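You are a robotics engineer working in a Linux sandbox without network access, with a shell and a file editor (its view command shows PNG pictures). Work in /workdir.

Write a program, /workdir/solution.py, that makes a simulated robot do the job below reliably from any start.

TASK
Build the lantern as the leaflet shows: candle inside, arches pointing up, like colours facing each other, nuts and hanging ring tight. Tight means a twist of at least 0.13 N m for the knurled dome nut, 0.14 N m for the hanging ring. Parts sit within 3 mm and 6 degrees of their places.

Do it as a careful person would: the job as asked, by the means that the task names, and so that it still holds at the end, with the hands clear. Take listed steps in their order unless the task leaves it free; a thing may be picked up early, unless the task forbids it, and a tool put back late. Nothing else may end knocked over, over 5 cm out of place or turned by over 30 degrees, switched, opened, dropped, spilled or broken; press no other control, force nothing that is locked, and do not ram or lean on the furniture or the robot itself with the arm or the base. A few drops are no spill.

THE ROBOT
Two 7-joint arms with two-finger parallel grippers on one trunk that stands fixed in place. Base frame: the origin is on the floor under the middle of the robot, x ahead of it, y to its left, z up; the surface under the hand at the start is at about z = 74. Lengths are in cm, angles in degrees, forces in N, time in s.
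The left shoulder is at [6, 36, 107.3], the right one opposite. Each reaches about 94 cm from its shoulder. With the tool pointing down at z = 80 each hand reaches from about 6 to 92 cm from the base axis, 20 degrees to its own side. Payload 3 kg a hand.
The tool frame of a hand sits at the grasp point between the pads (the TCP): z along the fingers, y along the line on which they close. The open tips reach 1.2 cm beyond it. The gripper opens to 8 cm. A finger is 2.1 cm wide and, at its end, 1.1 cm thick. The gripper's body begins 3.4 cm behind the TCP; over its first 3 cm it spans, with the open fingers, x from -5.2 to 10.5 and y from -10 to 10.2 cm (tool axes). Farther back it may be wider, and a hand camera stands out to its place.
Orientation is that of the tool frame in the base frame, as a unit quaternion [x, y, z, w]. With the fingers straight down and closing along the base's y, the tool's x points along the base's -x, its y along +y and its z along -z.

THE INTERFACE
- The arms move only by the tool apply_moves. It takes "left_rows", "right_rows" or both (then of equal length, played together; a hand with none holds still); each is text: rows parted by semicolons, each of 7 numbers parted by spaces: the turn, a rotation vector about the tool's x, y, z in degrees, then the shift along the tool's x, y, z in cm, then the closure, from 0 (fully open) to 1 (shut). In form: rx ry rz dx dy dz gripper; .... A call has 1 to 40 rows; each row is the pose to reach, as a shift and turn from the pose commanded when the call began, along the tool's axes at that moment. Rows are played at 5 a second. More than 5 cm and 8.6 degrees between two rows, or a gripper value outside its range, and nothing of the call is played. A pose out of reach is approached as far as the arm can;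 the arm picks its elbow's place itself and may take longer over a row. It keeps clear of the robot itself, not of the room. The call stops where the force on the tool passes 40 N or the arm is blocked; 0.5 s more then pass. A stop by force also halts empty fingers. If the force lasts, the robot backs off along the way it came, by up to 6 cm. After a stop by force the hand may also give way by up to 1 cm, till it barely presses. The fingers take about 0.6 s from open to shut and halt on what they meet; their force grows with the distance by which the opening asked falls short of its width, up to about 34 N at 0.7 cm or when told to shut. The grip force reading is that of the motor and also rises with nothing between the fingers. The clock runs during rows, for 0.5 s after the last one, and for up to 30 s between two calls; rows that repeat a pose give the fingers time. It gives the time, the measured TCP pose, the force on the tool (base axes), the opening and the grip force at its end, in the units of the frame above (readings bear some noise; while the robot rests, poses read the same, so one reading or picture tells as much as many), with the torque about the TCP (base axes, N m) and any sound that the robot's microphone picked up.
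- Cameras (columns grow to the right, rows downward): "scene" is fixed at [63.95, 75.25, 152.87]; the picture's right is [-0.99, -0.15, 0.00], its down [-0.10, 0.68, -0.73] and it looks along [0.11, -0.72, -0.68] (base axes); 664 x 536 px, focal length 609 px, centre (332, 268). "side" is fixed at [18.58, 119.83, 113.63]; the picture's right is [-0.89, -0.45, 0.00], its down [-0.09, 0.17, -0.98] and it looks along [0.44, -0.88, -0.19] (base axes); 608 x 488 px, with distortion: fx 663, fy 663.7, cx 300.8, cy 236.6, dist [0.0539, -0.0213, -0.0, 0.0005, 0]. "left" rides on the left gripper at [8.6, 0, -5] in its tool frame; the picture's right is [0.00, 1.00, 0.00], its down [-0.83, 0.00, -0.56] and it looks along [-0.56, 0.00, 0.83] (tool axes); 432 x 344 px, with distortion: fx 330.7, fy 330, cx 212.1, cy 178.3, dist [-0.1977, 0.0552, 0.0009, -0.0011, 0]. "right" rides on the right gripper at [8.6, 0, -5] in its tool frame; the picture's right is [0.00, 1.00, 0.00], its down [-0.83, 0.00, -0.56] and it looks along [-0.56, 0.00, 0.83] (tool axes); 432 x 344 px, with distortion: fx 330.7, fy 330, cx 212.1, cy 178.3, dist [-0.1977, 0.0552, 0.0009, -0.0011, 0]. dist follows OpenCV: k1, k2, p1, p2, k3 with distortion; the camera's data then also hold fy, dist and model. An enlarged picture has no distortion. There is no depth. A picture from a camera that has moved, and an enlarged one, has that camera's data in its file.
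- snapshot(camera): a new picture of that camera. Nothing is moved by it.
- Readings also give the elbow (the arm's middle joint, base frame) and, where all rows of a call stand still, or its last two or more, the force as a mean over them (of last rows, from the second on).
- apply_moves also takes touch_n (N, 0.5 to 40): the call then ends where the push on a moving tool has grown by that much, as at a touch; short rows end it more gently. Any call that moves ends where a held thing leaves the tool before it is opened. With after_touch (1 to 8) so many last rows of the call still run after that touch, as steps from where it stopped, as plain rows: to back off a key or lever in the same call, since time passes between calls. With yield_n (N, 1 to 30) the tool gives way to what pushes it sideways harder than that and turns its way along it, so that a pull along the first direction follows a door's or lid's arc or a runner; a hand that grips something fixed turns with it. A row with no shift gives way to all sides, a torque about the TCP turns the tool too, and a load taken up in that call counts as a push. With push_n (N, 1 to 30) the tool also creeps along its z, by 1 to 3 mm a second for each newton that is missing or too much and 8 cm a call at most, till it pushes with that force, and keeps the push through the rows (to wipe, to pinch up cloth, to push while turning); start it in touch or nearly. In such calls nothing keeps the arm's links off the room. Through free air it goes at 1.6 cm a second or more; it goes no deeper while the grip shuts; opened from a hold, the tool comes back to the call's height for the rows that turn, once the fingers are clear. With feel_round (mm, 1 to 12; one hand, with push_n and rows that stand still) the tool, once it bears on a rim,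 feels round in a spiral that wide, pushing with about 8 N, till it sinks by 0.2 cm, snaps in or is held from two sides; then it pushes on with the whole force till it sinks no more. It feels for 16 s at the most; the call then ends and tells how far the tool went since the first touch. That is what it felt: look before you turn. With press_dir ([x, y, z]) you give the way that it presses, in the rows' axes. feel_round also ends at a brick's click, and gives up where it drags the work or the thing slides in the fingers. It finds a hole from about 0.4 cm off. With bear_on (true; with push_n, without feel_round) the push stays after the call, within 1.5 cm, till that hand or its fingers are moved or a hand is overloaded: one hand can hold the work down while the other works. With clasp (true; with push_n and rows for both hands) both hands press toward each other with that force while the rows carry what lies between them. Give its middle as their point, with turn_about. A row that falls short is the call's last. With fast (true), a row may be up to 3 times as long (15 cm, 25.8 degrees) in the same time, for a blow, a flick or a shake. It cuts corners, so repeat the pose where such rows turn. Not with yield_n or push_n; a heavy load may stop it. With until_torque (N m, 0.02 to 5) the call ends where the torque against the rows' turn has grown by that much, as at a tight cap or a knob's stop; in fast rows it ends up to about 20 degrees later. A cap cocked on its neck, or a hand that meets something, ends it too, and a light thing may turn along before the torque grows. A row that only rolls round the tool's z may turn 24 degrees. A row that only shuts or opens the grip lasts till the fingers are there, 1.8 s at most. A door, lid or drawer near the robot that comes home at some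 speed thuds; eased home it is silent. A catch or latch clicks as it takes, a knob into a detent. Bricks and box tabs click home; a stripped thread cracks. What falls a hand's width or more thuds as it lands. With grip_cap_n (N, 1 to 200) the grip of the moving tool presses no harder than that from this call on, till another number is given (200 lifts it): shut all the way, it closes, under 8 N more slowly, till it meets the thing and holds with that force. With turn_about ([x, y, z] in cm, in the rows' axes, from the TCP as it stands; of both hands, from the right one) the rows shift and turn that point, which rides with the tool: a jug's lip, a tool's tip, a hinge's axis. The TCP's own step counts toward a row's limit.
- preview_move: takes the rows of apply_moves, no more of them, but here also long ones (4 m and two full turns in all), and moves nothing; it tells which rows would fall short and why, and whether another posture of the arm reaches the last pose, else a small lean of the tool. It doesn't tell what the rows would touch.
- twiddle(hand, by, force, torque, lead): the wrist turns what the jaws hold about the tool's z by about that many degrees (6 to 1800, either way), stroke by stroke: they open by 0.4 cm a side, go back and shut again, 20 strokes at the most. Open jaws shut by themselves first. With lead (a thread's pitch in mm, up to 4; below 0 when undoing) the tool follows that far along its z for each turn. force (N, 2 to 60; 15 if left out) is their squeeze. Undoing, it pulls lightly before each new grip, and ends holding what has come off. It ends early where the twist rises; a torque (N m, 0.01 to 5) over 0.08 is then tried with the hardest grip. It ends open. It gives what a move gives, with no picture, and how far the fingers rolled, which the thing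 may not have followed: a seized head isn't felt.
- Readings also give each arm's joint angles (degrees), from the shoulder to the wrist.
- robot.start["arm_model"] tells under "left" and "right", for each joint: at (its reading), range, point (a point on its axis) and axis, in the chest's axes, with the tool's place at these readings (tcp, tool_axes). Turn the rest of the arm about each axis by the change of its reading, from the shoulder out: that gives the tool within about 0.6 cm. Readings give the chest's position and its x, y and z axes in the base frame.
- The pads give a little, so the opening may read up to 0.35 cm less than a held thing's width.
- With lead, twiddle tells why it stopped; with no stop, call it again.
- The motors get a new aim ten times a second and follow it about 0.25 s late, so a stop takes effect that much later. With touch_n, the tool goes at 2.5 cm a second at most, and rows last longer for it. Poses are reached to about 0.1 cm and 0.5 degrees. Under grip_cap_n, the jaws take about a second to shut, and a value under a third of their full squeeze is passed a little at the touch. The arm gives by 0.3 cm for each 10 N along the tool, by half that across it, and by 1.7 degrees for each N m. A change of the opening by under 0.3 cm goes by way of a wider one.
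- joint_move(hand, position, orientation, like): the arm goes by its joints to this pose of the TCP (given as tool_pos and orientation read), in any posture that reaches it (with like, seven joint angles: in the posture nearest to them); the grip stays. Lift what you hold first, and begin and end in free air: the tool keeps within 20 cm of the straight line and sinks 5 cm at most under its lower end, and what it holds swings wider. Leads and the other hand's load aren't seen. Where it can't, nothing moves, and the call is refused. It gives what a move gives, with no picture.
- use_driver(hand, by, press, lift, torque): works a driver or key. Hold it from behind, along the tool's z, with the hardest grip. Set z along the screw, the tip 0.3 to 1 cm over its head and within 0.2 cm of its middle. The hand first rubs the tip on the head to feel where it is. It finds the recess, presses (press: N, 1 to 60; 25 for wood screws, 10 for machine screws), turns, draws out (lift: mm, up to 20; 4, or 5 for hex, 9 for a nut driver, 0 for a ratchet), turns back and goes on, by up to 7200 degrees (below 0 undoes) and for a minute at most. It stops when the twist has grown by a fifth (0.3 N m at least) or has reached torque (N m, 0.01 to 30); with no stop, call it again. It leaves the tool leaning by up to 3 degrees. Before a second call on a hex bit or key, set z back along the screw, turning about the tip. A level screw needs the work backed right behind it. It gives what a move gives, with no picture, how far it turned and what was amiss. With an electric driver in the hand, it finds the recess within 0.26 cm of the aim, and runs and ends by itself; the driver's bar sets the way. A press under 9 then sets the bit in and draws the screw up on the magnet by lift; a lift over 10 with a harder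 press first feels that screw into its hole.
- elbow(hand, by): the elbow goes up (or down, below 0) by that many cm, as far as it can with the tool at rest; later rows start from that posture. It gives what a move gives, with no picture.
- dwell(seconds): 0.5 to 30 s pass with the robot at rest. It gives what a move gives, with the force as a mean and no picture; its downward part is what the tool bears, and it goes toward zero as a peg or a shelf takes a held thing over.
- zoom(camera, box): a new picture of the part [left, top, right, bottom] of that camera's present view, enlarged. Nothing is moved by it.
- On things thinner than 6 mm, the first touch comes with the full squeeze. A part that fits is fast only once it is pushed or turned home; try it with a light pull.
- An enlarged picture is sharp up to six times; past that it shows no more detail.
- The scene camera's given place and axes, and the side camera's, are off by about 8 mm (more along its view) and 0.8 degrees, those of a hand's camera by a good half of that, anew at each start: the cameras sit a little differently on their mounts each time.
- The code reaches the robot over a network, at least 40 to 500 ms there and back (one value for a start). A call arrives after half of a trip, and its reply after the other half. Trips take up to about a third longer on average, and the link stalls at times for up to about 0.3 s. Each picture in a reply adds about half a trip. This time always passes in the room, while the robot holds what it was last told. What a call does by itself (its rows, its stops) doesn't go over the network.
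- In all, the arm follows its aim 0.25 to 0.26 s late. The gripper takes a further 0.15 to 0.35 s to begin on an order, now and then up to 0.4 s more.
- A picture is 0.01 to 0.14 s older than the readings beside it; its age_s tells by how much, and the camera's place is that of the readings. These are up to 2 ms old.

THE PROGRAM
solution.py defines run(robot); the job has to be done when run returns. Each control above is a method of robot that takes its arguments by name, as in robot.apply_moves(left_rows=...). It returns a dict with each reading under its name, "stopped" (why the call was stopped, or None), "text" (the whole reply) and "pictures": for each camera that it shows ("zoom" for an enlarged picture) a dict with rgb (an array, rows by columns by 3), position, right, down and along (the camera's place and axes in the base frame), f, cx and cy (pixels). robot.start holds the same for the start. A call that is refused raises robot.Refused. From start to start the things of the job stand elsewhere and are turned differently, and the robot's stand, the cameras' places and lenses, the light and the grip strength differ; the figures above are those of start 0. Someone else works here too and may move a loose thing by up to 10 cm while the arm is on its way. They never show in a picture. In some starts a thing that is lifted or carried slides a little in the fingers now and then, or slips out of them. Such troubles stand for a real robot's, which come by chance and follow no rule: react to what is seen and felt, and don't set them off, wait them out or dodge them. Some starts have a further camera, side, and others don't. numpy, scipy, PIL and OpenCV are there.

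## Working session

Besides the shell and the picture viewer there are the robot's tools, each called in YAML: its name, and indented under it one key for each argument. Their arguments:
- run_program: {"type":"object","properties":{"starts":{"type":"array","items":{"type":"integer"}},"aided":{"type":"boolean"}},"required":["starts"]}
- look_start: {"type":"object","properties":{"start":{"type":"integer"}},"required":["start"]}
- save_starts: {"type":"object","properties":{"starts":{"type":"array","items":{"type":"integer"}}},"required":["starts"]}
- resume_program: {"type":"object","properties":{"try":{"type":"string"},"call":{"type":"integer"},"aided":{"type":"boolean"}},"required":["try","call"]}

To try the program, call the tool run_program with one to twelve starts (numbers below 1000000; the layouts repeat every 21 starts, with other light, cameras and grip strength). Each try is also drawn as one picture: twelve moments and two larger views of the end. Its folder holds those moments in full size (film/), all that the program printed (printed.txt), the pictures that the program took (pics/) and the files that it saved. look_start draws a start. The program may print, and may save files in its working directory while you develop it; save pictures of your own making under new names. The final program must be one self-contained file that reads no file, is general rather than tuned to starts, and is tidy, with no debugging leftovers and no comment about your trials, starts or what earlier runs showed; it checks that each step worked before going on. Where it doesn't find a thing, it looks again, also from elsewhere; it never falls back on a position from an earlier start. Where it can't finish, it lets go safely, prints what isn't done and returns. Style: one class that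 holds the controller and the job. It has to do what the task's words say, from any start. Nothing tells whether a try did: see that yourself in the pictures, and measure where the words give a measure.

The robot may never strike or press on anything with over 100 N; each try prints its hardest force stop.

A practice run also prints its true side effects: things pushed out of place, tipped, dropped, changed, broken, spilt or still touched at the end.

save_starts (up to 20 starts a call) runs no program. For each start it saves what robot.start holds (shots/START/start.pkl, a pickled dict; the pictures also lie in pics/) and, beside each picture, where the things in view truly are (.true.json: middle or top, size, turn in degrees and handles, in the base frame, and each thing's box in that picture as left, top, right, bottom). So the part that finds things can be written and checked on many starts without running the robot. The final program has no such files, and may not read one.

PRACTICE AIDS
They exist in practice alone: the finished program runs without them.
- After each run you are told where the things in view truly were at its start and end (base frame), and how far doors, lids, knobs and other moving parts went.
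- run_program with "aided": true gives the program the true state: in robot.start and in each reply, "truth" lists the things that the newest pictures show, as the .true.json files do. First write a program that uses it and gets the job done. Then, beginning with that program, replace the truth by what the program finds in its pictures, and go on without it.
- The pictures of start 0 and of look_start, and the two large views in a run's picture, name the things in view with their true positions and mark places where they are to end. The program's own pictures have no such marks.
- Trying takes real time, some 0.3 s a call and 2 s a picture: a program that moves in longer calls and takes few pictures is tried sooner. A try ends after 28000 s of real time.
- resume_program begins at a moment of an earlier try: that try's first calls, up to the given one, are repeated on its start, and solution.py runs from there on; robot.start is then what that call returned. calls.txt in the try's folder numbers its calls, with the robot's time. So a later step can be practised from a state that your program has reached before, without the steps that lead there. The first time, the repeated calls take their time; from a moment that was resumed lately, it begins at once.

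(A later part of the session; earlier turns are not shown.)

```bash
cd /workdir; cat src/f_*.py src/g_*.py
```

```text
# ---------------------------------------------------------------- the controller and the job

CAMERA, SIGHT = np.array([8.6, 0, -5]), np.array([-0.5615, 0, 0.8275])  # in the tool's axes
CAMERA_AXES = np.c_[[0, 1, 0], np.cross(SIGHT, [0, 1, 0]), SIGHT]
PAD_EDGES = np.vstack([line([0.883, side * y0, z0], [0.883, side * y1, z1], count) @ DOWN
                       for side in (1, -1) for y0, z0, y1, z1, count in (
                           (4.928, 0.9, 4.937, -0.3, 14), (4.3, 1.05, 4.85, 1.05, 5),
                           (4.3, -0.455, 4.79, -0.455, 5))])  # of the open fingers
LEANS = (0, 7, 14, 21, 28, 34, 40, 46)
FITTER = {"pillar": ["right"], "panel": ["left"], "nut": ["right"]}  # else either hand
SEAT = {"cup": PLATE, "candle": PLATE + 0.25, "roof": PLATE + PILLAR, "nut": 12.5, "ring": 16.2}
DEEPEST = 9.2  # the least height of the tool between the rods
TIGHT = {"nut": 0.13, "ring": 0.14}  # N m


class LanternBuilder:
    """Any step that goes wrong raises RuntimeError; `insist` then finds what is lost and retries."""

    def __init__(self, robot):
        self.robot = robot
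        self.now = dict(robot.start)
        self.aim = {hand: self.measured(hand) for hand in SIDE}
        self.jaw = {hand: 8.0 for hand in SIDE}
        self.mount = {hand: np.zeros(7) for hand in SIDE}
        self.eye = {}  # where each hand's camera is said to be, from the hand
        self.hand = "right"  # the hand at work
        self.held = None  # the thing in it; its pose is relative to the tool
        self.surveyor = None  # the hand that last measured the lantern
        self.leaflet = np.zeros((0, 7))
        self.base = thing_of("base")
        self.holder = {"pillar": thing_of("pillar board", parts=self.full_holder("pillar")),
                       "panel": thing_of("panel rack", parts=self.full_holder("panel"))}
        self.loose = []  # the things that stand or lie about
        self.lost = [self.base, thing_of("roof"), *self.holder.values()]
        self.lost += [thing_of(kind) for kind in ("cup", "candle", *["nut"] * 4, "ring")]

    @staticmethod
    def full_holder(kind):
        if kind == "pillar":
            return [thing_of(kind, make_pose((x, 0), 1.4)) for x in PEGS]
        return [thing_of(kind, make_pose((0, y), 0.8)) for y in SLOTS]

    def lose(self, thing, how="is not where it was"):
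        if thing is self.held:
            thing.pose, self.held = self.foot(), None
        if thing in self.loose:
            self.loose.remove(thing)
        self.lost.append(thing)
        raise RuntimeError("the %s %s" % (thing.kind, how))

    # ------------------------------------------------------------ moving

    def measured(self, hand=None):
        hand = hand or self.hand
        matrix = np.eye(4)
        matrix[:3, 3] = self.now[hand + "_tool_pos"]
        matrix[:3, :3] = Rotation.from_quat(self.now[hand + "_orientation"]).as_matrix() @ DOWN
        roll = SIDE[hand] * self.now[hand + "_joint angles"][6]
        return pose_of(matrix, azimuth(hand, matrix[:3, 3]) + roll)

    def foot(self):
        return compose(self.measured(), self.held.pose)

    def gripping(self):
        return self.now[self.hand + "_width"] > 0.1

    def play(self, steps, **options):
        """Plays (pose, opening) steps. Tells whether the hand got through them unstopped."""
        hand, start = self.hand, self.aim[self.hand]
        axes = attitude(start) @ DOWN
        rows = [[*Rotation.from_matrix(axes.T @ attitude(pose) @ DOWN).as_rotvec(degrees=True),
                 *(axes.T @ (pose[:3] - start[:3])), 1 - jaw / 8] for pose, jaw in steps]
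        text = "; ".join(" ".join("%.4f" % value for value in row) for row in rows)
        self.now.update(self.robot.apply_moves(**{hand + "_rows": text}, **options))
        through = not self.now["stopped"] and "out of reach" not in self.now["text"]
        self.jaw[hand] = steps[-1][1]
        self.aim[hand] = steps[-1][0].copy() if through and "push_n" not in options else self.measured()
        if self.held and (not self.gripping() or "left the tool" in self.now["text"]):
            self.lose(self.held, "slipped out of the fingers")
        return through

    def move(self, *poses, jaw=None, step=4.5, rest=0, **options):
        jaw = self.jaw[self.hand] if jaw is None else jaw
        path = [self.aim[self.hand]]
        for end in poses:
            start = path[-1]
            turn = norm(end[3:] - start[3:]) * (1 + max(norm(start[4:]), norm(end[4:])) / 200)
            count = max(1, norm(end[:3] - start[:3]) / step, turn / 8.3)
            path += list(np.linspace(start, end, int(np.ceil(count)) + 1)[1:])
        steps = [(pose, jaw) for pose in path[1:] + path[-1:] * rest]
        size = 40 if np.ptp([pose[3] for pose in path]) < 170 else 20
        return all(self.play(steps[k:k + size], **options) for k in range(0, len(steps), size))

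    def lower(self, z, step=0.5, touch=4):
        """Goes straight down to a height. Tells whether it got there without touching."""
        return self.move(at_height(self.aim[self.hand], z), step=step, touch_n=touch)

    def downward(self):
        """The way down, in the tool's axes."""
        return list((attitude(self.aim[self.hand]) @ DOWN).T @ [0, 0, -1])

    def set_jaw(self, jaw, squeeze=200):
        self.play([(self.aim[self.hand], jaw)] * 2, grip_cap_n=squeeze)

    def safe_height(self, *poses):
        """A height of the tool at which hand and load pass over everything."""
        hang = 0
        for pose in poses:
            balls = arm_balls(self.hand, pose, 0)
            hang = max(hang, pose[2] - (balls[:, 2] - balls[:, 3]).min())
            if self.held:
                load = to_room(hull(self.held.kind), compose(pose, self.held.pose))
                hang = max(hang, pose[2] - load[:, 2].min() + 0.3)
        tops = [blocks_of(thing)[:, 6].max() for thing in (self.base, *self.loose)]
        return max(TABLE + ROD_TIP, *tops) + hang + 1.3

    def rise(self):
        start = self.aim[self.hand]
        if start[2] < self.safe_height(start) - 0.1:
            if not self.move(at_height(start, self.safe_height(start)), step=3):
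                raise RuntimeError("the hand was stopped on its way up")

    def travel(self, pose, jaw=None, roughly=False):
        """Goes up, across, and down to a pose in free air; if roughly, as near as the arm gets."""
        start = self.aim[self.hand]
        height = self.safe_height(*np.linspace(start, pose, 4))
        path = [at_height(end, height) for end in (start, pose) if end[2] < height - 0.1]
        if not self.move(*path, pose, jaw=jaw, rest=3) and (self.now["stopped"] or not roughly):
            raise RuntimeError("the hand was stopped on its way")

    def use(self, hand):
        """Makes a hand the one at work, once the other is out of its way."""
        if hand != self.hand:
            self.park()
            self.hand = hand

    def park(self):
        """Takes the hand aside, and unwinds the arm there if its shoulder has wound itself up."""
        hand = self.hand
        self.travel(make_pose((50, 42 * SIDE[hand]), 108), None if self.held else 8, roughly=True)
        if self.wound_up():
            self.now.update(self.robot.joint_move(
                hand=hand, position=self.now[hand + "_tool_pos"], orientation=self.now[hand + "_orientation"],
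                like=self.robot.start[hand + "_joint angles"]))
            self.aim[hand] = self.measured()

    def wound_up(self):
        return abs(self.now[self.hand + "_joint angles"][0]) > 100

    def settle(self, pose):
        """Takes out what the arm misses a pose by, as seen at the foot of what it holds."""
        foot = self.held.pose if self.held else np.zeros(6)
        for turn in range(5):
            actual = self.measured()
            miss = (compose(pose, foot) - compose(actual, foot))[:3]
            askew = norm(pose[3:] - actual[3:]) > 0.5 and turn < 2
            if norm(miss[:2]) < 0.03 and abs(miss[2]) < 0.08 and not askew:
                break
            self.aim[self.hand] = actual if askew else pose - np.r_[miss, 0, 0, 0]
            self.move(pose, rest=1)
        self.aim[self.hand] = pose.copy()

    # ------------------------------------------------------------ looking

    def things(self, apart_from=None):
        return [thing for thing in (self.base, *self.holder.values(), *self.loose)
                if thing is not apart_from]

    def blocks(self, apart_from=None):
        """All that stands in the room, but for one thing or one part of a thing."""
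        rows = np.vstack([self.leaflet] + [blocks_of(thing) for thing in self.things(apart_from)])
        if apart_from is None or apart_from in self.things() + self.lost:
            return rows
        return rows[norm(rows[:, :2] - apart_from.pose[:2], axis=1) > 1]

    def picture(self, point, size):
        """A view from where the hand stands, enlarged to `size` cm round a point."""
        for _ in range(3):
            before = self.measured()
            x, y, z = to_own(point[:3], before) @ DOWN - CAMERA
            depth = SIGHT[0] * x + SIGHT[2] * z
            ray = np.array([y, SIGHT[0] * z - SIGHT[2] * x]) / depth
            half = np.clip(165 * size / depth, 36, 216) * np.array([1, 344 / 432])
            middle = [214, 175] + 330 * ray * (1 - 0.17 * min(1, ray @ ray))
            middle = np.clip(middle, half, [432, 344] - half)
            box = [int(round(value)) for value in (*(middle - half), *(middle + half))]
            self.now.update(self.robot.zoom(camera=self.hand, box=box))
            if norm(self.measured()[:3] - before[:3]) < 0.06:
                break
        shot = self.now["pictures"]["zoom"]
        axes = np.array([shot["right"], shot["down"], shot["along"]], float).T
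        return SimpleNamespace(
            rgb=np.asarray(shot["rgb"], np.float32), eye=np.array(shot["position"], float),
            axes=Rotation.from_matrix(axes).as_matrix(), up=np.array([0, 0, 1]), f=shot["f"],
            centre=np.array([shot["cx"], shot["cy"]]), mount=self.mount[self.hand],
            tool=self.measured(), fields={}, whole=False, others=[])

    def in_hand(self, view, origin=np.zeros(6)):
        """A view in the axes of a pose that rides with the hand."""
        return SimpleNamespace(**dict(vars(view), eye=to_own(self.eye[self.hand], origin), whole=True,
                                      axes=attitude(origin).T @ DOWN @ CAMERA_AXES, up=np.zeros(3)))

    def look(self, point, size, yaw, distance=0, thing=None):
        """A view of a point from above all things, with the hand's yaw as near to `yaw` as can be.
        If it is meant for a thing, it is one in which that is hidden as little as can be."""
        hand, blocks = self.hand, self.blocks(thing)
        middle, options = easy_yaw(hand, point), []
        for turn, out in sorted(product(range(-180, 180, 15), range(0, 50, 6)),
                                key=lambda option: abs(option[0]) + 0.7 * option[1]):
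            pose = make_pose(point, TABLE + 20, middle + wrap(yaw + turn - middle),
                             out * along(azimuth(hand, point)))
            ray, offset = (attitude(pose) @ DOWN @ way for way in (SIGHT, CAMERA))
            if ray[2] > -0.65:
                continue
            length = max(distance, (self.safe_height(pose) + offset[2] - point[2]) / -ray[2])
            pose[:3] = point[:3] - length * ray - offset
            if reachable(hand, pose) and clearance(hand, pose, 8, self.leaflet) > 1.5:
                sight = point[:3] - np.arange(2, length, 0.5)[:, None] * ray
                options.append(((distances(sight, blocks) < 1.2).sum() if thing else 0, pose))
                if options[-1][0] == 0:
                    break
        if not options:
            raise RuntimeError("there is no place to look from")
        self.travel(min(options, key=lambda option: option[0])[1], None if self.held else 8, roughly=True)
        view = self.picture(point, size)
        view.whole, view.others = bool(thing), self.things(thing) if thing else []
        return view

    def overview(self, x, y):
        """A view of the table from straight above."""
        pose = make_pose((0, 0), 0, -180 * SIDE[self.hand], (34, 0))
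        pose[:3] = [x, y * SIDE[self.hand], TABLE + 50] - attitude(pose) @ DOWN @ CAMERA
        self.travel(pose, jaw=8)
        return self.picture(np.array([x, y * SIDE[self.hand], TABLE]), 999)

    def calibrate(self, overview):
        """Finds out how the hand's camera sits, from views of the base and of its own fingers.
        If these do not agree, the mount stays unknown."""
        hand, views = self.hand, [overview]
        self.leaflet = leaflet_blocks(views)
        found = find(views, self.base, 3, self.leaflet)
        if not found:
            return
        poses = [max((search(views, self.base, pose, 0.6, 4) for pose in found),
                     key=lambda result: result[1] - abs(result[0][1]) / 100)[0]]
        for turn, aside, distance in ((-160, 5, 26), (-80, -5, 31), (0, 5, 31), (80, -5, 26)):
            yaw = azimuth(hand, poses[0]) + SIDE[hand] * turn
            point = np.append(poses[0][:2] + aside * along(yaw + 90), TABLE + 5)
            views.append(self.look(point, 999, yaw, distance))
            poses.append(search(views[-1:], self.base, poses[0], 2.4, 6)[0])
        corners = np.array([[*rod, z] for rod in RODS for z in (PLATE, 6)])

        def misfit(values):
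            pose = make_pose(values, TABLE, values[2])
            return np.concatenate([5 * values[3:]] + [
                (project(view, to_room(corners, pose), np.append(values[3:], 0))
                 - project(view, to_room(corners, own))).ravel() for view, own in zip(views, poses)])

        values = least_squares(misfit, np.r_[poses[0][[0, 1, 3]], np.zeros(6)]).x
        self.eye[hand] = np.mean([to_own(view.eye, view.tool) for view in views], 0)
        results = []
        for shift in sorted(product((0, 0.3, -0.3), (0, 0.3, -0.3), (0, 0.5, -0.5, 1, -1)),
                            key=lambda shift: norm(np.multiply(shift, (2, 2, 1))))[:21]:
            self.mount[hand][:6] = values[3:] + np.r_[shift, np.degrees([shift[1], -shift[0], 0]) / 30]
            results.append(fit(views, self.base, make_pose(values, TABLE, values[2]), [1, 1, 0, 5, 0, 0],
                               0.35, [(self.in_hand(view), PAD_EDGES) for view in views])[1:])
            if results[-1][0] > 0.88:
                break
        seen, mount = max(results, key=lambda result: result[0])
        self.mount[hand][:] = mount * (seen > 0.73)

    def found(self, thing, pose):
        if thing.parts:
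            pose[3] = thing.pose[3] + wrap(pose[3] - thing.pose[3], KINDS[thing.kind].period)
        thing.pose = pose
        self.lost.remove(thing)
        if thing.seat is not None and on_seat(thing, pose, compose(self.base.pose, thing.seat)):
            thing.pose = thing.seat
            self.base.parts.append(thing)
        elif thing not in self.things():
            self.loose.append(thing)

    def survey(self, views):
        """Finds the things as they stand at first."""
        self.leaflet = leaflet_blocks(views)
        for kind in dict.fromkeys(thing.kind for thing in self.lost):
            wanted = [thing for thing in self.lost if thing.kind == kind]
            for thing, pose in zip(wanted, find(views, wanted[0], len(wanted), self.blocks())):
                self.found(thing, pose)

    def recognise(self, views, thing, point):
        """How a lost thing stands, lies or leans near a point, or None."""
        blocks, small = self.blocks(thing), max(extent(thing), height_of(thing) / 2) < 3
        alike = [middle_of(part, compose(whole.pose, part.pose)) for whole in self.things()
                 for part in whole.parts if part.kind == thing.kind]
        alike += [middle_of(other, other.pose) for other in self.loose if other.kind == thing.kind]
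        homes = [thing.home, None if thing.seat is None else compose(self.base.pose, thing.seat)]
        results = [refine(views, thing, home, 0.3) for home in homes if home is not None]
        for propped in (False, True)[:1 + (thing.kind in ("pillar", "panel", "candle", "ring"))]:
            step, radius = (1.0, 11) if propped and not small else (0.25 if small else 0.5, 20)
            span = np.arange(-radius, radius + step, step)
            places = grid(point[0] + span, point[1] + span, TABLE)
            places = places[(places[:, 0] > 53) & occupied(views, places, (0.3, 1, 2.5, 4, 5.5))]
            places = places[gaps(places, self.leaflet).min(1, initial=0) > -1]
            if propped:
                places = np.vstack([places, places + [0, 0, 1.3]])
            else:
                places = places[gaps(places, blocks).min(1) > 0.5]
            if len(places):
                results += [refine(views, thing, pose, 2 * step) for pose in likely_poses(
                    views, thing, places, postures(thing, propped), step, 40 if propped else 8)]
            results = [(pose, seen) for pose, seen in results
                       if all(norm(middle_of(thing, pose) - other) > 1.2 for other in alike)]
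            pose, seen = max(results, key=lambda result: result[1], default=(None, 0))
            if seen > 0.7:
                break
        return pose if seen > 0.5 else None

    def hunt(self, thing):
        """Looks for a lost thing: round the place where it last was, then farther off."""
        for shift in ((0, 0), (0, 22), (0, -22), (16, 0), (-12, 0)):
            point = np.append(np.clip(middle_of(thing, thing.pose)[:2] + shift, (61, -45), (84, 45)), TABLE + 2)
            if not self.held and point[1] * SIDE[self.hand] < -5:
                self.use(OTHER[self.hand])
            views = [self.look(point, 999, easy_yaw(self.hand, point) + turn, 36) for turn in (110, 0, -110)]
            for view in views:
                view.whole, view.others = True, self.things(thing)
            pose = self.recognise(views, thing, point)
            if pose is not None:
                return self.found(thing, pose)
        raise RuntimeError("the %s is not to be found" % thing.kind)

    def locate(self, thing, yaw):
        """Measures from close by how a thing stands or lies."""
        pose, height = thing.pose, height_of(thing)
        point, floor = middle_of(thing, pose), floor_under(to_room(hull(thing.kind), pose))
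        size = 7 + (max(2 * extent(thing), height) if fallen(pose) or height > 6 else 2 * extent(thing))
        yaws = yaw + np.copysign(80, easy_yaw(self.hand, point) - yaw), yaw
        views = [self.look(point, size, yaw, thing=thing) for yaw in yaws]
        results = [refine(views, thing, pose, 0.5)] if fallen(pose) or thing.kind in FLAT else []
        if thing.kind not in FLAT:
            turn = 90 if thing.kind == "ring" else 10 * bool(KINDS[thing.kind].period)
            results.append(search(views, thing, make_pose(point, floor, pose[3]), 1.5, turn))
        if thing.kind != "roof":
            span, tipped = np.arange(-2, 2.1, 0.25), np.array(list(filter(fallen, postures(thing))))
            results += [refine(views, thing, guess, 0.3) for guess in likely_poses(
                views, thing, grid(point[0] + span, point[1] + span, floor), tipped, 0.25, 4)]
        pose, seen = max(results, key=lambda result: result[1] - 0.04 * fallen(result[0]))
        if seen < 0.5:
            self.lose(thing)
        thing.pose = pose if fallen(pose) or pose[2] > TABLE + 0.5 else at_height(pose, TABLE)

    def check_holder(self, kind):
        """Looks at a rack and at the parts that are left in it. Gives them as they stand."""
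        holder, point = self.holder[kind], self.holder[kind].pose[:3] + [0, 0, 7]
        yaws = [90, 0]
        if kind == "panel":
            middle = easy_yaw(self.hand, point)
            yaws = [middle + wrap(holder.pose[3] + 90 - middle, 180)]
        views = [self.look(point, 30, yaw, 32) for yaw in yaws]
        pose, seen = search(views, holder, holder.pose, 2.4, 8)
        if seen < 0.4:
            self.lose(holder)
        holder.pose, things, tints = at_height(pose, TABLE), [], []
        for part in holder.parts:
            expected = compose(holder.pose, part.pose)
            pose, seen = search(views, part, expected, 0.5, 3)
            things.append(thing_of(kind, at_height(pose, expected[2]), red=part.red))
            if seen < 0.55:
                things[-1].pose = things[-1].home = expected
                self.lost.append(things[-1])
            pane = to_room(grid(np.linspace(-1, 1, 7), [0], 7.0), things[-1].pose)
            red, green, _ = sample(views[0].rgb, project(views[0], pane)[None])[0].mean(0)
            tints.append(np.log(red / green))
        for part, thing, tint in zip(list(holder.parts), things, tints):
            if kind == "panel" and part.red is None:
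                part.red = thing.red = tint > np.median(tints)
            if thing in self.lost:
                holder.parts.remove(part)
        if self.lost:
            raise RuntimeError("a %s is not in its rack" % kind)
        return things

    def measure_lantern(self):
        """Measures the lantern's place from two sides, and that of its pillars. Gives the views."""
        base, middle = self.base, easy_yaw(self.hand, self.base.pose)
        yaw = np.clip(self.aim[self.hand][3], middle - 120, middle + 120)
        point = base.pose[:3] + [0, 0, 7 + 5 * bool(self.fitted("roof"))]
        views = [self.look(point, 27, turned, 27) for turned in (yaw, yaw + np.copysign(90, middle - yaw))]
        pose, seen = search(views, base, base.pose, 2.4, 44 if self.fitted("ring") else 15)
        if seen < 0.5:
            self.lose(base)
        base.pose, self.surveyor = at_height(pose, TABLE), self.hand
        for pillar in [] if self.fitted("roof") else self.fitted("pillar"):
            self.shows(views, pillar)
        return views

    def shows(self, views, part):
        """Measures a part of the lantern anew. Tells whether it is there, within its play."""
        expected = compose(self.base.pose, part.pose)
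        turn = 90 if part.kind == "ring" else 8 * bool(KINDS[part.kind].period)
        pose, seen = search(views, part, expected, 0.3, turn)
        if seen < 0.5 or not on_seat(part, pose, expected):
            return False
        if part.kind != "panel":
            part.pose = relative(self.base.pose, at_height(pose, expected[2]))
        return True

    def inspect_held(self, doubt=1):
        """Measures how the held thing sits in the fingers: it may have slid down or swung."""
        thing = self.held
        origin = thing.pose * [1, 1, 1, 0, 1, 1]
        view = self.in_hand(self.picture(middle_of(thing, self.foot()), 1.5 * extent(thing) + height_of(thing) + 2), origin)
        swing = {"nut": 0, "cup": 0}.get(thing.kind, 0.5) * doubt
        spread = [0.07 * doubt, 0.02, 0.5, 2 * (thing.kind == "roof"), swing, swing / 4]
        pose, seen, _ = max((fit([view], thing, make_pose((0, 0), -slid, thing.pose[3]), spread, 0.15 + 0.05 * doubt)
                             for slid in (0, 0.4, 0.8)), key=lambda result: result[1] + 0.05 * result[0][2])
        if seen > 0.45:
            thing.pose = compose(origin, pose)
```

```bash
cd /workdir; cat src/h_*.py
```

```text
    # ------------------------------------------------------------ picking up and putting down

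    def placing(self, hand, thing, offset, jaw, target, blocks=None):
        """The best of the like-looking poses of a target for a thing held at `offset`, or None."""
        kind, blocks = thing.kind, self.blocks() if blocks is None else blocks
        in_lantern = norm(target[:2] - self.base.pose[:2]) < 7
        turns = np.arange(0, 360, KINDS[kind].period or 15)
        if lying(target):
            turns = [0]
        elif fallen(target):  # both fingers at the same height
            turns = heading(target[4:]) - heading(attitude(offset)[1]) - target[3] + np.array([90, 270])
        elif in_lantern and not KINDS[kind].period:
            turns = offset[3] + np.arange(0, 360, 180 if kind == "nut" else 90)
        options = []
        for turn in turns if abs(norm(offset[4:]) - norm(target[4:])) < 54 else []:
            pose = target + [0, 0, 0, turn, 0, 0]
            tool = tool_for(hand, pose, offset)
            if norm(tool[4:]) < 54 and lowest_tip(tool, 0) > TABLE - 0.1 and usable(hand, tool):
                room = 2 if in_lantern and kind not in FLAT else clearance(hand, tool, jaw, blocks)
                if room > (0.4 if fallen(target) else 0.7):
                    options.append((grasp_of(hand, tool, pose, jaw, room, 0).cost, pose))
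        return min(options, key=lambda option: option[0])[1] if options else None

    def plan(self, thing, targets, hands, leans):
        """A grasp with which a thing gets to one of the targets, and that target; or None.
        A fallen thing other than a nut is set upright by way of the other hand."""
        blocks, kind, righting = self.blocks(thing), thing.kind, fallen(thing.pose) and not lying(targets[0])
        if not fallen(thing.pose):
            options = grasps(kind, thing.pose, hands, blocks, leans)[:12]
        else:
            options = fallen_grasps(thing, hands, blocks)
            options += [] if righting or kind in FLAT else rough_holds(thing, hands, blocks)
        for grasp in options:
            grasp.passed = righting and kind != "nut" and rights(kind, grasp)
            for target in targets:
                if grasp.passed or self.placing(grasp.hand, thing, grasp.offset, grasp.jaw, target, blocks) is not None:
                    return grasp, target
        return None

    def pick(self, thing, targets, hands, leans):
        """Looks at a thing from close by, grips it, and lifts it clear of all others. Gives the
        target that it can be brought to, or None if it is better left for now."""
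        plan = self.plan(thing, targets, hands, leans)
        if plan and thing in self.loose:
            self.use(plan[0].hand)
            self.locate(thing, plan[0].tool[3])
            plan = self.plan(thing, targets, [self.hand], leans)
        if not plan:
            return None
        grasp, target = plan
        if not self.grip(thing, grasp):
            self.rise()
            if thing in self.loose:
                self.lose(thing, "was not gripped")
            raise RuntimeError("the %s was not gripped" % thing.kind)
        offset = grasp.offset.copy()
        if not fallen(thing.pose):
            offset = relative(self.measured(), thing.pose)
            offset[[1, 5]] = 0  # the fingers centre it and set it square
            if thing.kind in ("pillar", "panel", "ring"):
                offset[3] -= wrap(offset[3], 90)
        for holder in self.holder.values():
            holder.parts = [part for part in holder.parts
                            if norm(compose(holder.pose, part.pose)[:3] - thing.pose[:3]) > 1.5]
        if thing in self.loose:
            self.loose.remove(thing)
        self.held, thing.home, thing.pose, thing.jaw = thing, thing.pose, offset, grasp.jaw
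        self.rise()
        if grasp.passed:
            self.hand_over()
        return target

    def grip(self, thing, grasp):
        """Comes down on a thing and shuts the fingers. Tells whether they hold it."""
        tool = grasp.tool
        near = backed(tool, APPROACH) if fallen(thing.pose) else at_height(tool, tool[2] + 3)
        self.travel(at_height(near, max(near[2], self.safe_height(near))), jaw=grasp.jaw)
        if self.aim[self.hand][2] > near[2] + 0.5 and not self.lower(near[2], step=2):
            return False
        self.settle(at_height(near, self.aim[self.hand][2]))
        low = lowest_tip(tool, grasp.jaw) < TABLE + 0.15
        end = at_height(tool, tool[2] + 0.5 * low)
        if not self.move(end, step=0.5, touch_n=4):
            return False
        self.settle(end)
        if low:
            self.lower(tool[2] - 0.4, 0.05, 2)
            self.move(at_height(tool, self.measured()[2] + 0.05))
            grasp.offset = relative(self.measured(), compose(tool, grasp.offset))
        self.set_jaw(0, KINDS[thing.kind].squeeze)
        width = self.now[self.hand + "_width"]
        least = 0.1 if thing.kind == "ring" or fallen(thing.pose) else max(0.1, grasp.jaw - 2.7)
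        if least < width < grasp.jaw - 0.4:
            return True
        self.set_jaw(grasp.jaw)
        return False

    def hand_over(self):
        """Passes the held thing to the other hand, which takes it by its top."""
        giver, taker, thing = self.hand, OTHER[self.hand], self.held
        poses = meeting(giver, thing.kind, thing.pose, thing.jaw)
        if not poses:
            raise RuntimeError("the %s cannot be passed on" % thing.kind)
        self.travel(poses[0])
        self.inspect_held(4)
        taken = tool_for(taker, self.foot(), poses[1])
        self.hand, self.held = taker, None
        try:
            self.travel(backed(taken, 6), jaw=opening(thing.kind) + 1)
            if self.move(taken, step=0.5, touch_n=4):
                self.set_jaw(0, KINDS[thing.kind].squeeze)
            if not (self.jaw[taker] == 0 and self.gripping()):
                self.set_jaw(opening(thing.kind) + 1)
                self.move(backed(taken, 12))
                self.park()
                raise RuntimeError("the other hand missed the %s" % thing.kind)
        except RuntimeError:
            self.hand, self.held = giver, thing
            raise
        self.hand = giver
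        self.set_jaw(thing.jaw)
        self.move(backed(self.aim[giver], 12), step=2)
        self.park()
        self.hand, self.held, thing.pose, thing.jaw = taker, thing, poses[1], opening(thing.kind)
        self.inspect_held(4)

    def hover(self, target, above, exact=True):
        """Brings the held thing over a target. Gives the tool's pose for it to be at the target."""
        thing = self.held
        pose = self.placing(self.hand, thing, thing.pose, thing.jaw, target)
        if pose is None:
            raise RuntimeError("the %s cannot be brought to its place" % thing.kind)
        tool = tool_for(self.hand, pose, thing.pose)
        self.travel(at_height(tool, max(self.safe_height(tool), tool[2] + above)))
        if exact:
            self.inspect_held()
            tool = tool_for(self.hand, pose, thing.pose)
            self.move(at_height(tool, self.aim[self.hand][2]))
        if self.aim[self.hand][2] > tool[2] + above + 0.1 and not self.lower(tool[2] + above, 1.5):
            raise RuntimeError("the %s met something on its way down" % thing.kind)
        if exact:
            self.settle(at_height(tool, tool[2] + above))
        return tool

    def let_go(self):
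        """Opens and leaves upwards. Gives the thing, with its pose in the room."""
        thing, pose, self.held = self.held, self.foot(), None
        thing.pose = pose
        self.set_jaw(thing.jaw)
        self.rise()
        return thing

    def set_aside(self, spots=()):
        """Puts the held thing down at the first of the spots that it gets to, else where it can."""
        thing = self.held
        pose = thing.home if lying(thing.pose) and lying(thing.home) else make_pose(self.foot(), TABLE)
        others = self.resting_places(thing_of(thing.kind, pose), self.base.pose)
        for spot in chain(spots, chain.from_iterable(others)):
            if self.placing(self.hand, thing, thing.pose, thing.jaw, spot) is not None:
                self.lower(self.hover(spot, 1.2, False)[2] - 0.8, 0.1, 2.5)
                self.loose.append(thing)
                self.let_go()
                if not lying(spot):
                    thing.pose = make_pose(thing.pose, TABLE, thing.pose[3])
                return
        raise RuntimeError("there is no room to put the %s down" % thing.kind)

    # ------------------------------------------------------------ making room

    def blocks_later(self, thing, base, built):
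        """What will stand round a thing once the base is at a pose, bare or built upon."""
        first = [kind for kind in ("cup", "candle") if kind != thing.kind and thing.kind != "cup"]
        others = [other for other in self.loose if other is not thing and other.kind not in first]
        lantern = [post(base, 8.2, 14.5), post(base, 1.5, STUD_TIP)] if built else [
            blocks_of(thing_of("base"), base) + [0, 0, 0, 0, 0, 0.6, 0]]
        return np.vstack([self.leaflet] + lantern
                         + [blocks_of(other) for other in [*self.holder.values(), *others]])

    def handy(self, thing, pose, base, spare):
        """Whether a thing at a pose can be gripped from straight above when it is needed."""
        blocks = self.blocks_later(thing, base, thing.kind not in ("cup", "candle"))
        blocks[:, 5] += spare / 8
        return not fallen(pose) and any(
            all(grasps(thing.kind, pose + np.r_[out * along(azimuth(hand, pose)), 0, 0, 0, 0],
                       [hand], blocks, [0]) for out in (spare, 0))
            for hand in FITTER.get(thing.kind, SIDE))

    def spots(self, thing, base, keep_free):
        """Free places on the table, the nearest first; for a held thing those in its hand's reach."""
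        places = grid(np.arange(61, 80, 2.0), np.arange(-44, 45, 2.0), TABLE)
        blocks = np.vstack([self.blocks(thing), keep_free, post(base, 11, 0)])
        places = places[gaps(places, blocks).min(1) > extent(thing) + 3]
        if self.held:
            places = places[norm(places - shoulder(self.hand), axis=1) < 88 + norm(self.held.pose[4:]) / 3]
        return [make_pose(place, TABLE, heading(place[:2] - base[:2]) + turn)
                for place in sorted(places, key=lambda place: norm(place[:2] - thing.pose[:2]))
                for turn in ((0, 30, -30, 60, -60, 90) if thing.kind == "ring" else (0,))]

    def open_ground(self, thing, turns):
        """Poses like that of a fallen thing, but turned and in the open; the best first."""
        middle, blocks = middle_of(thing, thing.pose), self.blocks(thing)
        own = relative(make_pose(middle, to_room(hull(thing.kind), thing.pose)[:, 2].min()), thing.pose)
        places = grid(np.arange(60, 81, 2.0), np.arange(-50, 51, 2.0), TABLE)
        room = gaps(places, blocks).min(1)
        cost = norm(places - middle, axis=1) / 3 - np.minimum(room, 12) + np.maximum(places[:, 0] - 68, 0) / 2
        for place, turn in product(places[cost.argsort()][room[cost.argsort()] > 4], turns):
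            yield compose(make_pose(place, TABLE, turn), own)

    def grips_at(self, thing, pose):
        """The ways to grip a fallen thing once it lies at about that pose."""
        return fallen_grasps(thing_of(thing.kind, pose), SIDE, self.blocks(thing) + [0, 0, 0, 0, 0, 0.7, 0])

    def resting_places(self, thing, base, keep_free=np.zeros((0, 7))):
        """Lists of poses in which to put a thing down, the best list first: upright; for a nut
        on its rim, from where it rights itself; for a fallen thing lying so that it can be righted."""
        free, errors = self.spots(thing, base, keep_free), (8, -8) if thing.kind == "ring" else (0,)
        spots = list(islice((spot for spot in free if all(
            self.handy(thing, spot + [0, 0, 0, error, 0, 0], base, 3) for error in errors)), 60))
        yield spots
        if thing.kind == "nut":
            yield [np.r_[spot[:3], 0, 0, 0] + resting(thing, 20, turn)
                   for spot in spots[::3] for turn in range(0, 360, 30)]
        if lying(thing.pose):
            poses = self.open_ground(thing, np.array([0, 50, -50, 120, -120]) - heading(thing.pose[4:]))
            poses = (pose for pose in islice(poses, 0, 240, 3)
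                     if any(rights(thing.kind, grasp) for grasp in self.grips_at(thing, pose)))
            for _ in range(4):
                yield list(islice(poses, 4))
        elif self.held:
            yield sorted(free, key=lambda spot: max(norm(spot[:3] - shoulder(hand)) for hand in FITTER.get(thing.kind, SIDE)))

    def relocate(self, thing, base, keep_free=np.zeros((0, 7))):
        """Moves a loose thing to where it is handy, or else a step towards that."""
        grippable = thing.kind not in FLAT or not fallen(thing.pose) or self.movable(thing)
        for targets in self.resting_places(thing, base, keep_free) if grippable else []:
            if targets and self.plan(thing, targets, SIDE, LEANS):
                spot = self.pick(thing, targets, SIDE, LEANS)
                if spot is not None:
                    self.set_aside([spot] + targets)
                return
        if not (thing.kind in FLAT and fallen(thing.pose) and self.slide(thing)):
            raise RuntimeError("the %s cannot be brought within easy reach" % thing.kind)

    def slides(self, thing):
        """Free ways to slide a flat thing into the open: the hold on it, and where it gets to."""
        blocks, holds = self.blocks(thing), rough_holds(thing, SIDE, self.blocks(thing))
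        body = to_room(hull(thing.kind), thing.pose)[::5]
        least = min(0.4, gaps(body, blocks).min() - 0.1)
        for goal in self.open_ground(thing, [0]) if holds else []:
            way = (goal - thing.pose) * [1, 1, 0, 0, 0, 0]
            shifts = np.linspace(0, way, int(norm(way) / 1.5) + 2)[1:]
            if norm(way) > 1.5 and all(gaps(body + shift[:3], blocks).min() > least for shift in shifts):
                for hold in holds[::max(1, len(holds) // 60)]:
                    if usable(hold.hand, hold.tool + way) and all(
                            clearance(hold.hand, hold.tool + shift, 0, blocks) > 0.4 for shift in shifts):
                        yield hold, way, goal
                        break

    def slide(self, thing):
        """Presses on a flat thing that cannot be gripped, and slides it to where it can."""
        best = None
        for hold, way, goal in islice(self.slides(thing), 40):
            options = self.grips_at(thing, goal)
            worth = bool(options) + any(rights(thing.kind, grasp) for grasp in options)
            if best is None or worth > best[0]:
                best = worth, hold, way, goal
            if worth == 2:
                break
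        if best is None:
            return False
        _, hold, way, goal = best
        self.use(hold.hand)
        self.travel(at_height(hold.tool, self.safe_height(hold.tool)), jaw=0)
        if self.lower(hold.tool[2] + 1.2, 2) and not self.lower(hold.tool[2] - 0.8, 0.1, 2):
            self.move(self.aim[self.hand] + way, step=0.6, push_n=4, press_dir=self.downward())
            thing.pose = goal
        self.rise()
        self.locate(thing, hold.tool[3])
        return True

    def movable(self, thing, base=None):
        """Whether there is any grip on a thing, now or with the bare base at a pose."""
        blocks = self.blocks(thing) if base is None else self.blocks_later(thing, base, False)
        if fallen(thing.pose):
            return bool(fallen_grasps(thing, SIDE, blocks)
                        or thing.kind not in FLAT and rough_holds(thing, SIDE, blocks))
        return any(grasps(thing.kind, thing.pose, SIDE, blocks, [lean]) for lean in LEANS)

    @staticmethod
    def within_reach(base, spare=1.0):
        rods = [compose(base, make_pose(rod, 0))[:2] for rod in RODS]
        return (max(norm(rod - shoulder("right")[:2]) for rod in rods) < 78.4 - spare
                and norm(base[:2] - shoulder("left")[:2]) < 74.4 - spare and base[0] > 61 + spare)

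    def drags(self):
        """Ways to pull the base by one rod: the rod, where it ends, the base's poses on the way.
        The base swings in behind the rod like a trailer."""
        for rod, slant in product(RODS, range(-45, 46, 15)):
            start = compose(self.base.pose, make_pose(rod, 0))
            way = along(self.base.pose[3] + heading(rod) + slant)
            poses, behind = [self.base.pose], slant
            for length in range(1, 22):
                behind -= 0.4 * np.degrees(np.sin(np.radians(behind)) / norm(rod))
                yaw = self.base.pose[3] + slant - behind
                end = start[:2] + length * way
                poses = poses + [make_pose(end - norm(rod) * along(yaw + heading(rod)), TABLE, yaw)]
                if length % 2 and poses[-1][0] > 62 and norm(end - shoulder("right")[:2]) < 78:
                    yield start, end, poses

    def choose_drag(self, suits):
        """The drag to a pose that suits for which the least has to be moved, and what that is."""
        fixed = np.vstack([self.leaflet] + [blocks_of(holder) for holder in self.holder.values()])
        free = np.array([self.movable(thing) for thing in self.loose], bool)
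        options = []
        for rod, end, poses in self.drags():
            swept = np.vstack([blocks_of(thing_of("base"), pose)[:1] for pose in poses[2:] or poses])
            first = np.array([gaps(thing.pose[None], swept).min() < extent(thing) + 1.3
                              for thing in self.loose], bool)
            near = sum(norm(thing.pose[:2] - poses[-1][:2]) < 14 for thing in self.loose)
            if gaps(poses[-1][None], fixed).min() > 10.5 and all(free | ~first):
                options.append((len(poses) + 8 * sum(first) + 4 * near, rod, end, poses[-1], swept, first))
        best = None
        suiting = (option for option in sorted(options, key=lambda option: option[0]) if suits(option[3]))
        for _, (cost, rod, end, final, swept, first) in zip(range(25), suiting):
            first = first | [not self.movable(thing, final) for thing in self.loose]
            stuck = sum(first & ~free)
            if best is None or stuck < best[0]:
                best = stuck, rod, end, final, swept, [
                    thing for thing, early in zip(self.loose, first & free) if early]
            if not stuck:
                break
        if best is None:
            raise RuntimeError("there is no room to move the base")
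        return best[1:]

    def pull_base(self, suits):
        rod, end, final, swept, early = self.choose_drag(suits)
        for thing in early:
            before = thing.pose
            self.relocate(thing, final, swept)
            if norm(thing.pose[:2] - before[:2]) < 1:
                raise RuntimeError("the %s is still in the way" % thing.kind)
        self.use("right")
        before = self.base.pose
        self.measure_lantern()
        if norm(self.base.pose[:2] - before[:2]) > 1:
            raise RuntimeError("the base has been moved")
        rod = thing_of("rod", compose(self.base.pose, relative(before, rod)))
        options = grasps("rod", rod.pose, ["right"], self.blocks(rod), LEANS[:4])
        if not (options and self.grip(rod, options[0])):
            raise RuntimeError("the base was not gripped")
        tool = options[0].tool
        lifted = at_height(tool, tool[2] + 0.2)
        self.move(lifted, make_pose(end, lifted[2], tool[3], tool[4:]), step=0.4, touch_n=15)
        self.move(at_height(self.aim[self.hand], tool[2]))
        self.set_jaw(opening("rod"))
        self.base.pose = final
        self.rise()
        self.measure_lantern()

    def place_base(self):
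        """Pulls the base to where both hands reach it from straight above."""
        for _ in range(3):
            if not self.within_reach(self.base.pose, 0):
                self.pull_base(self.within_reach)
        if not self.within_reach(self.base.pose, 0):
            raise RuntimeError("the base stays out of reach")

    def make_handy(self):
        """Moves nuts and ring that would be hard to get at once the lantern stands."""
        moved = []
        while True:
            if self.held:
                self.set_aside()
            self.place_base()
            home = self.base.pose
            awkward = [thing for thing in self.loose if thing.kind in ("nut", "ring")
                       and moved.count(thing) < 3 and not self.handy(thing, thing.pose, home, 0.8)]
            if not awkward:
                return
            thing = max(awkward, key=lambda thing: (self.movable(thing), thing.kind == "ring"))
            if not self.movable(thing):
                self.pull_base(lambda pose: self.movable(thing, pose + [0.5, 0.8, 0, 0, 0, 0])
                               and self.movable(thing, pose + [0.5, -0.8, 0, 0, 0, 0]))
            self.relocate(thing, home)
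            moved.append(thing)
```

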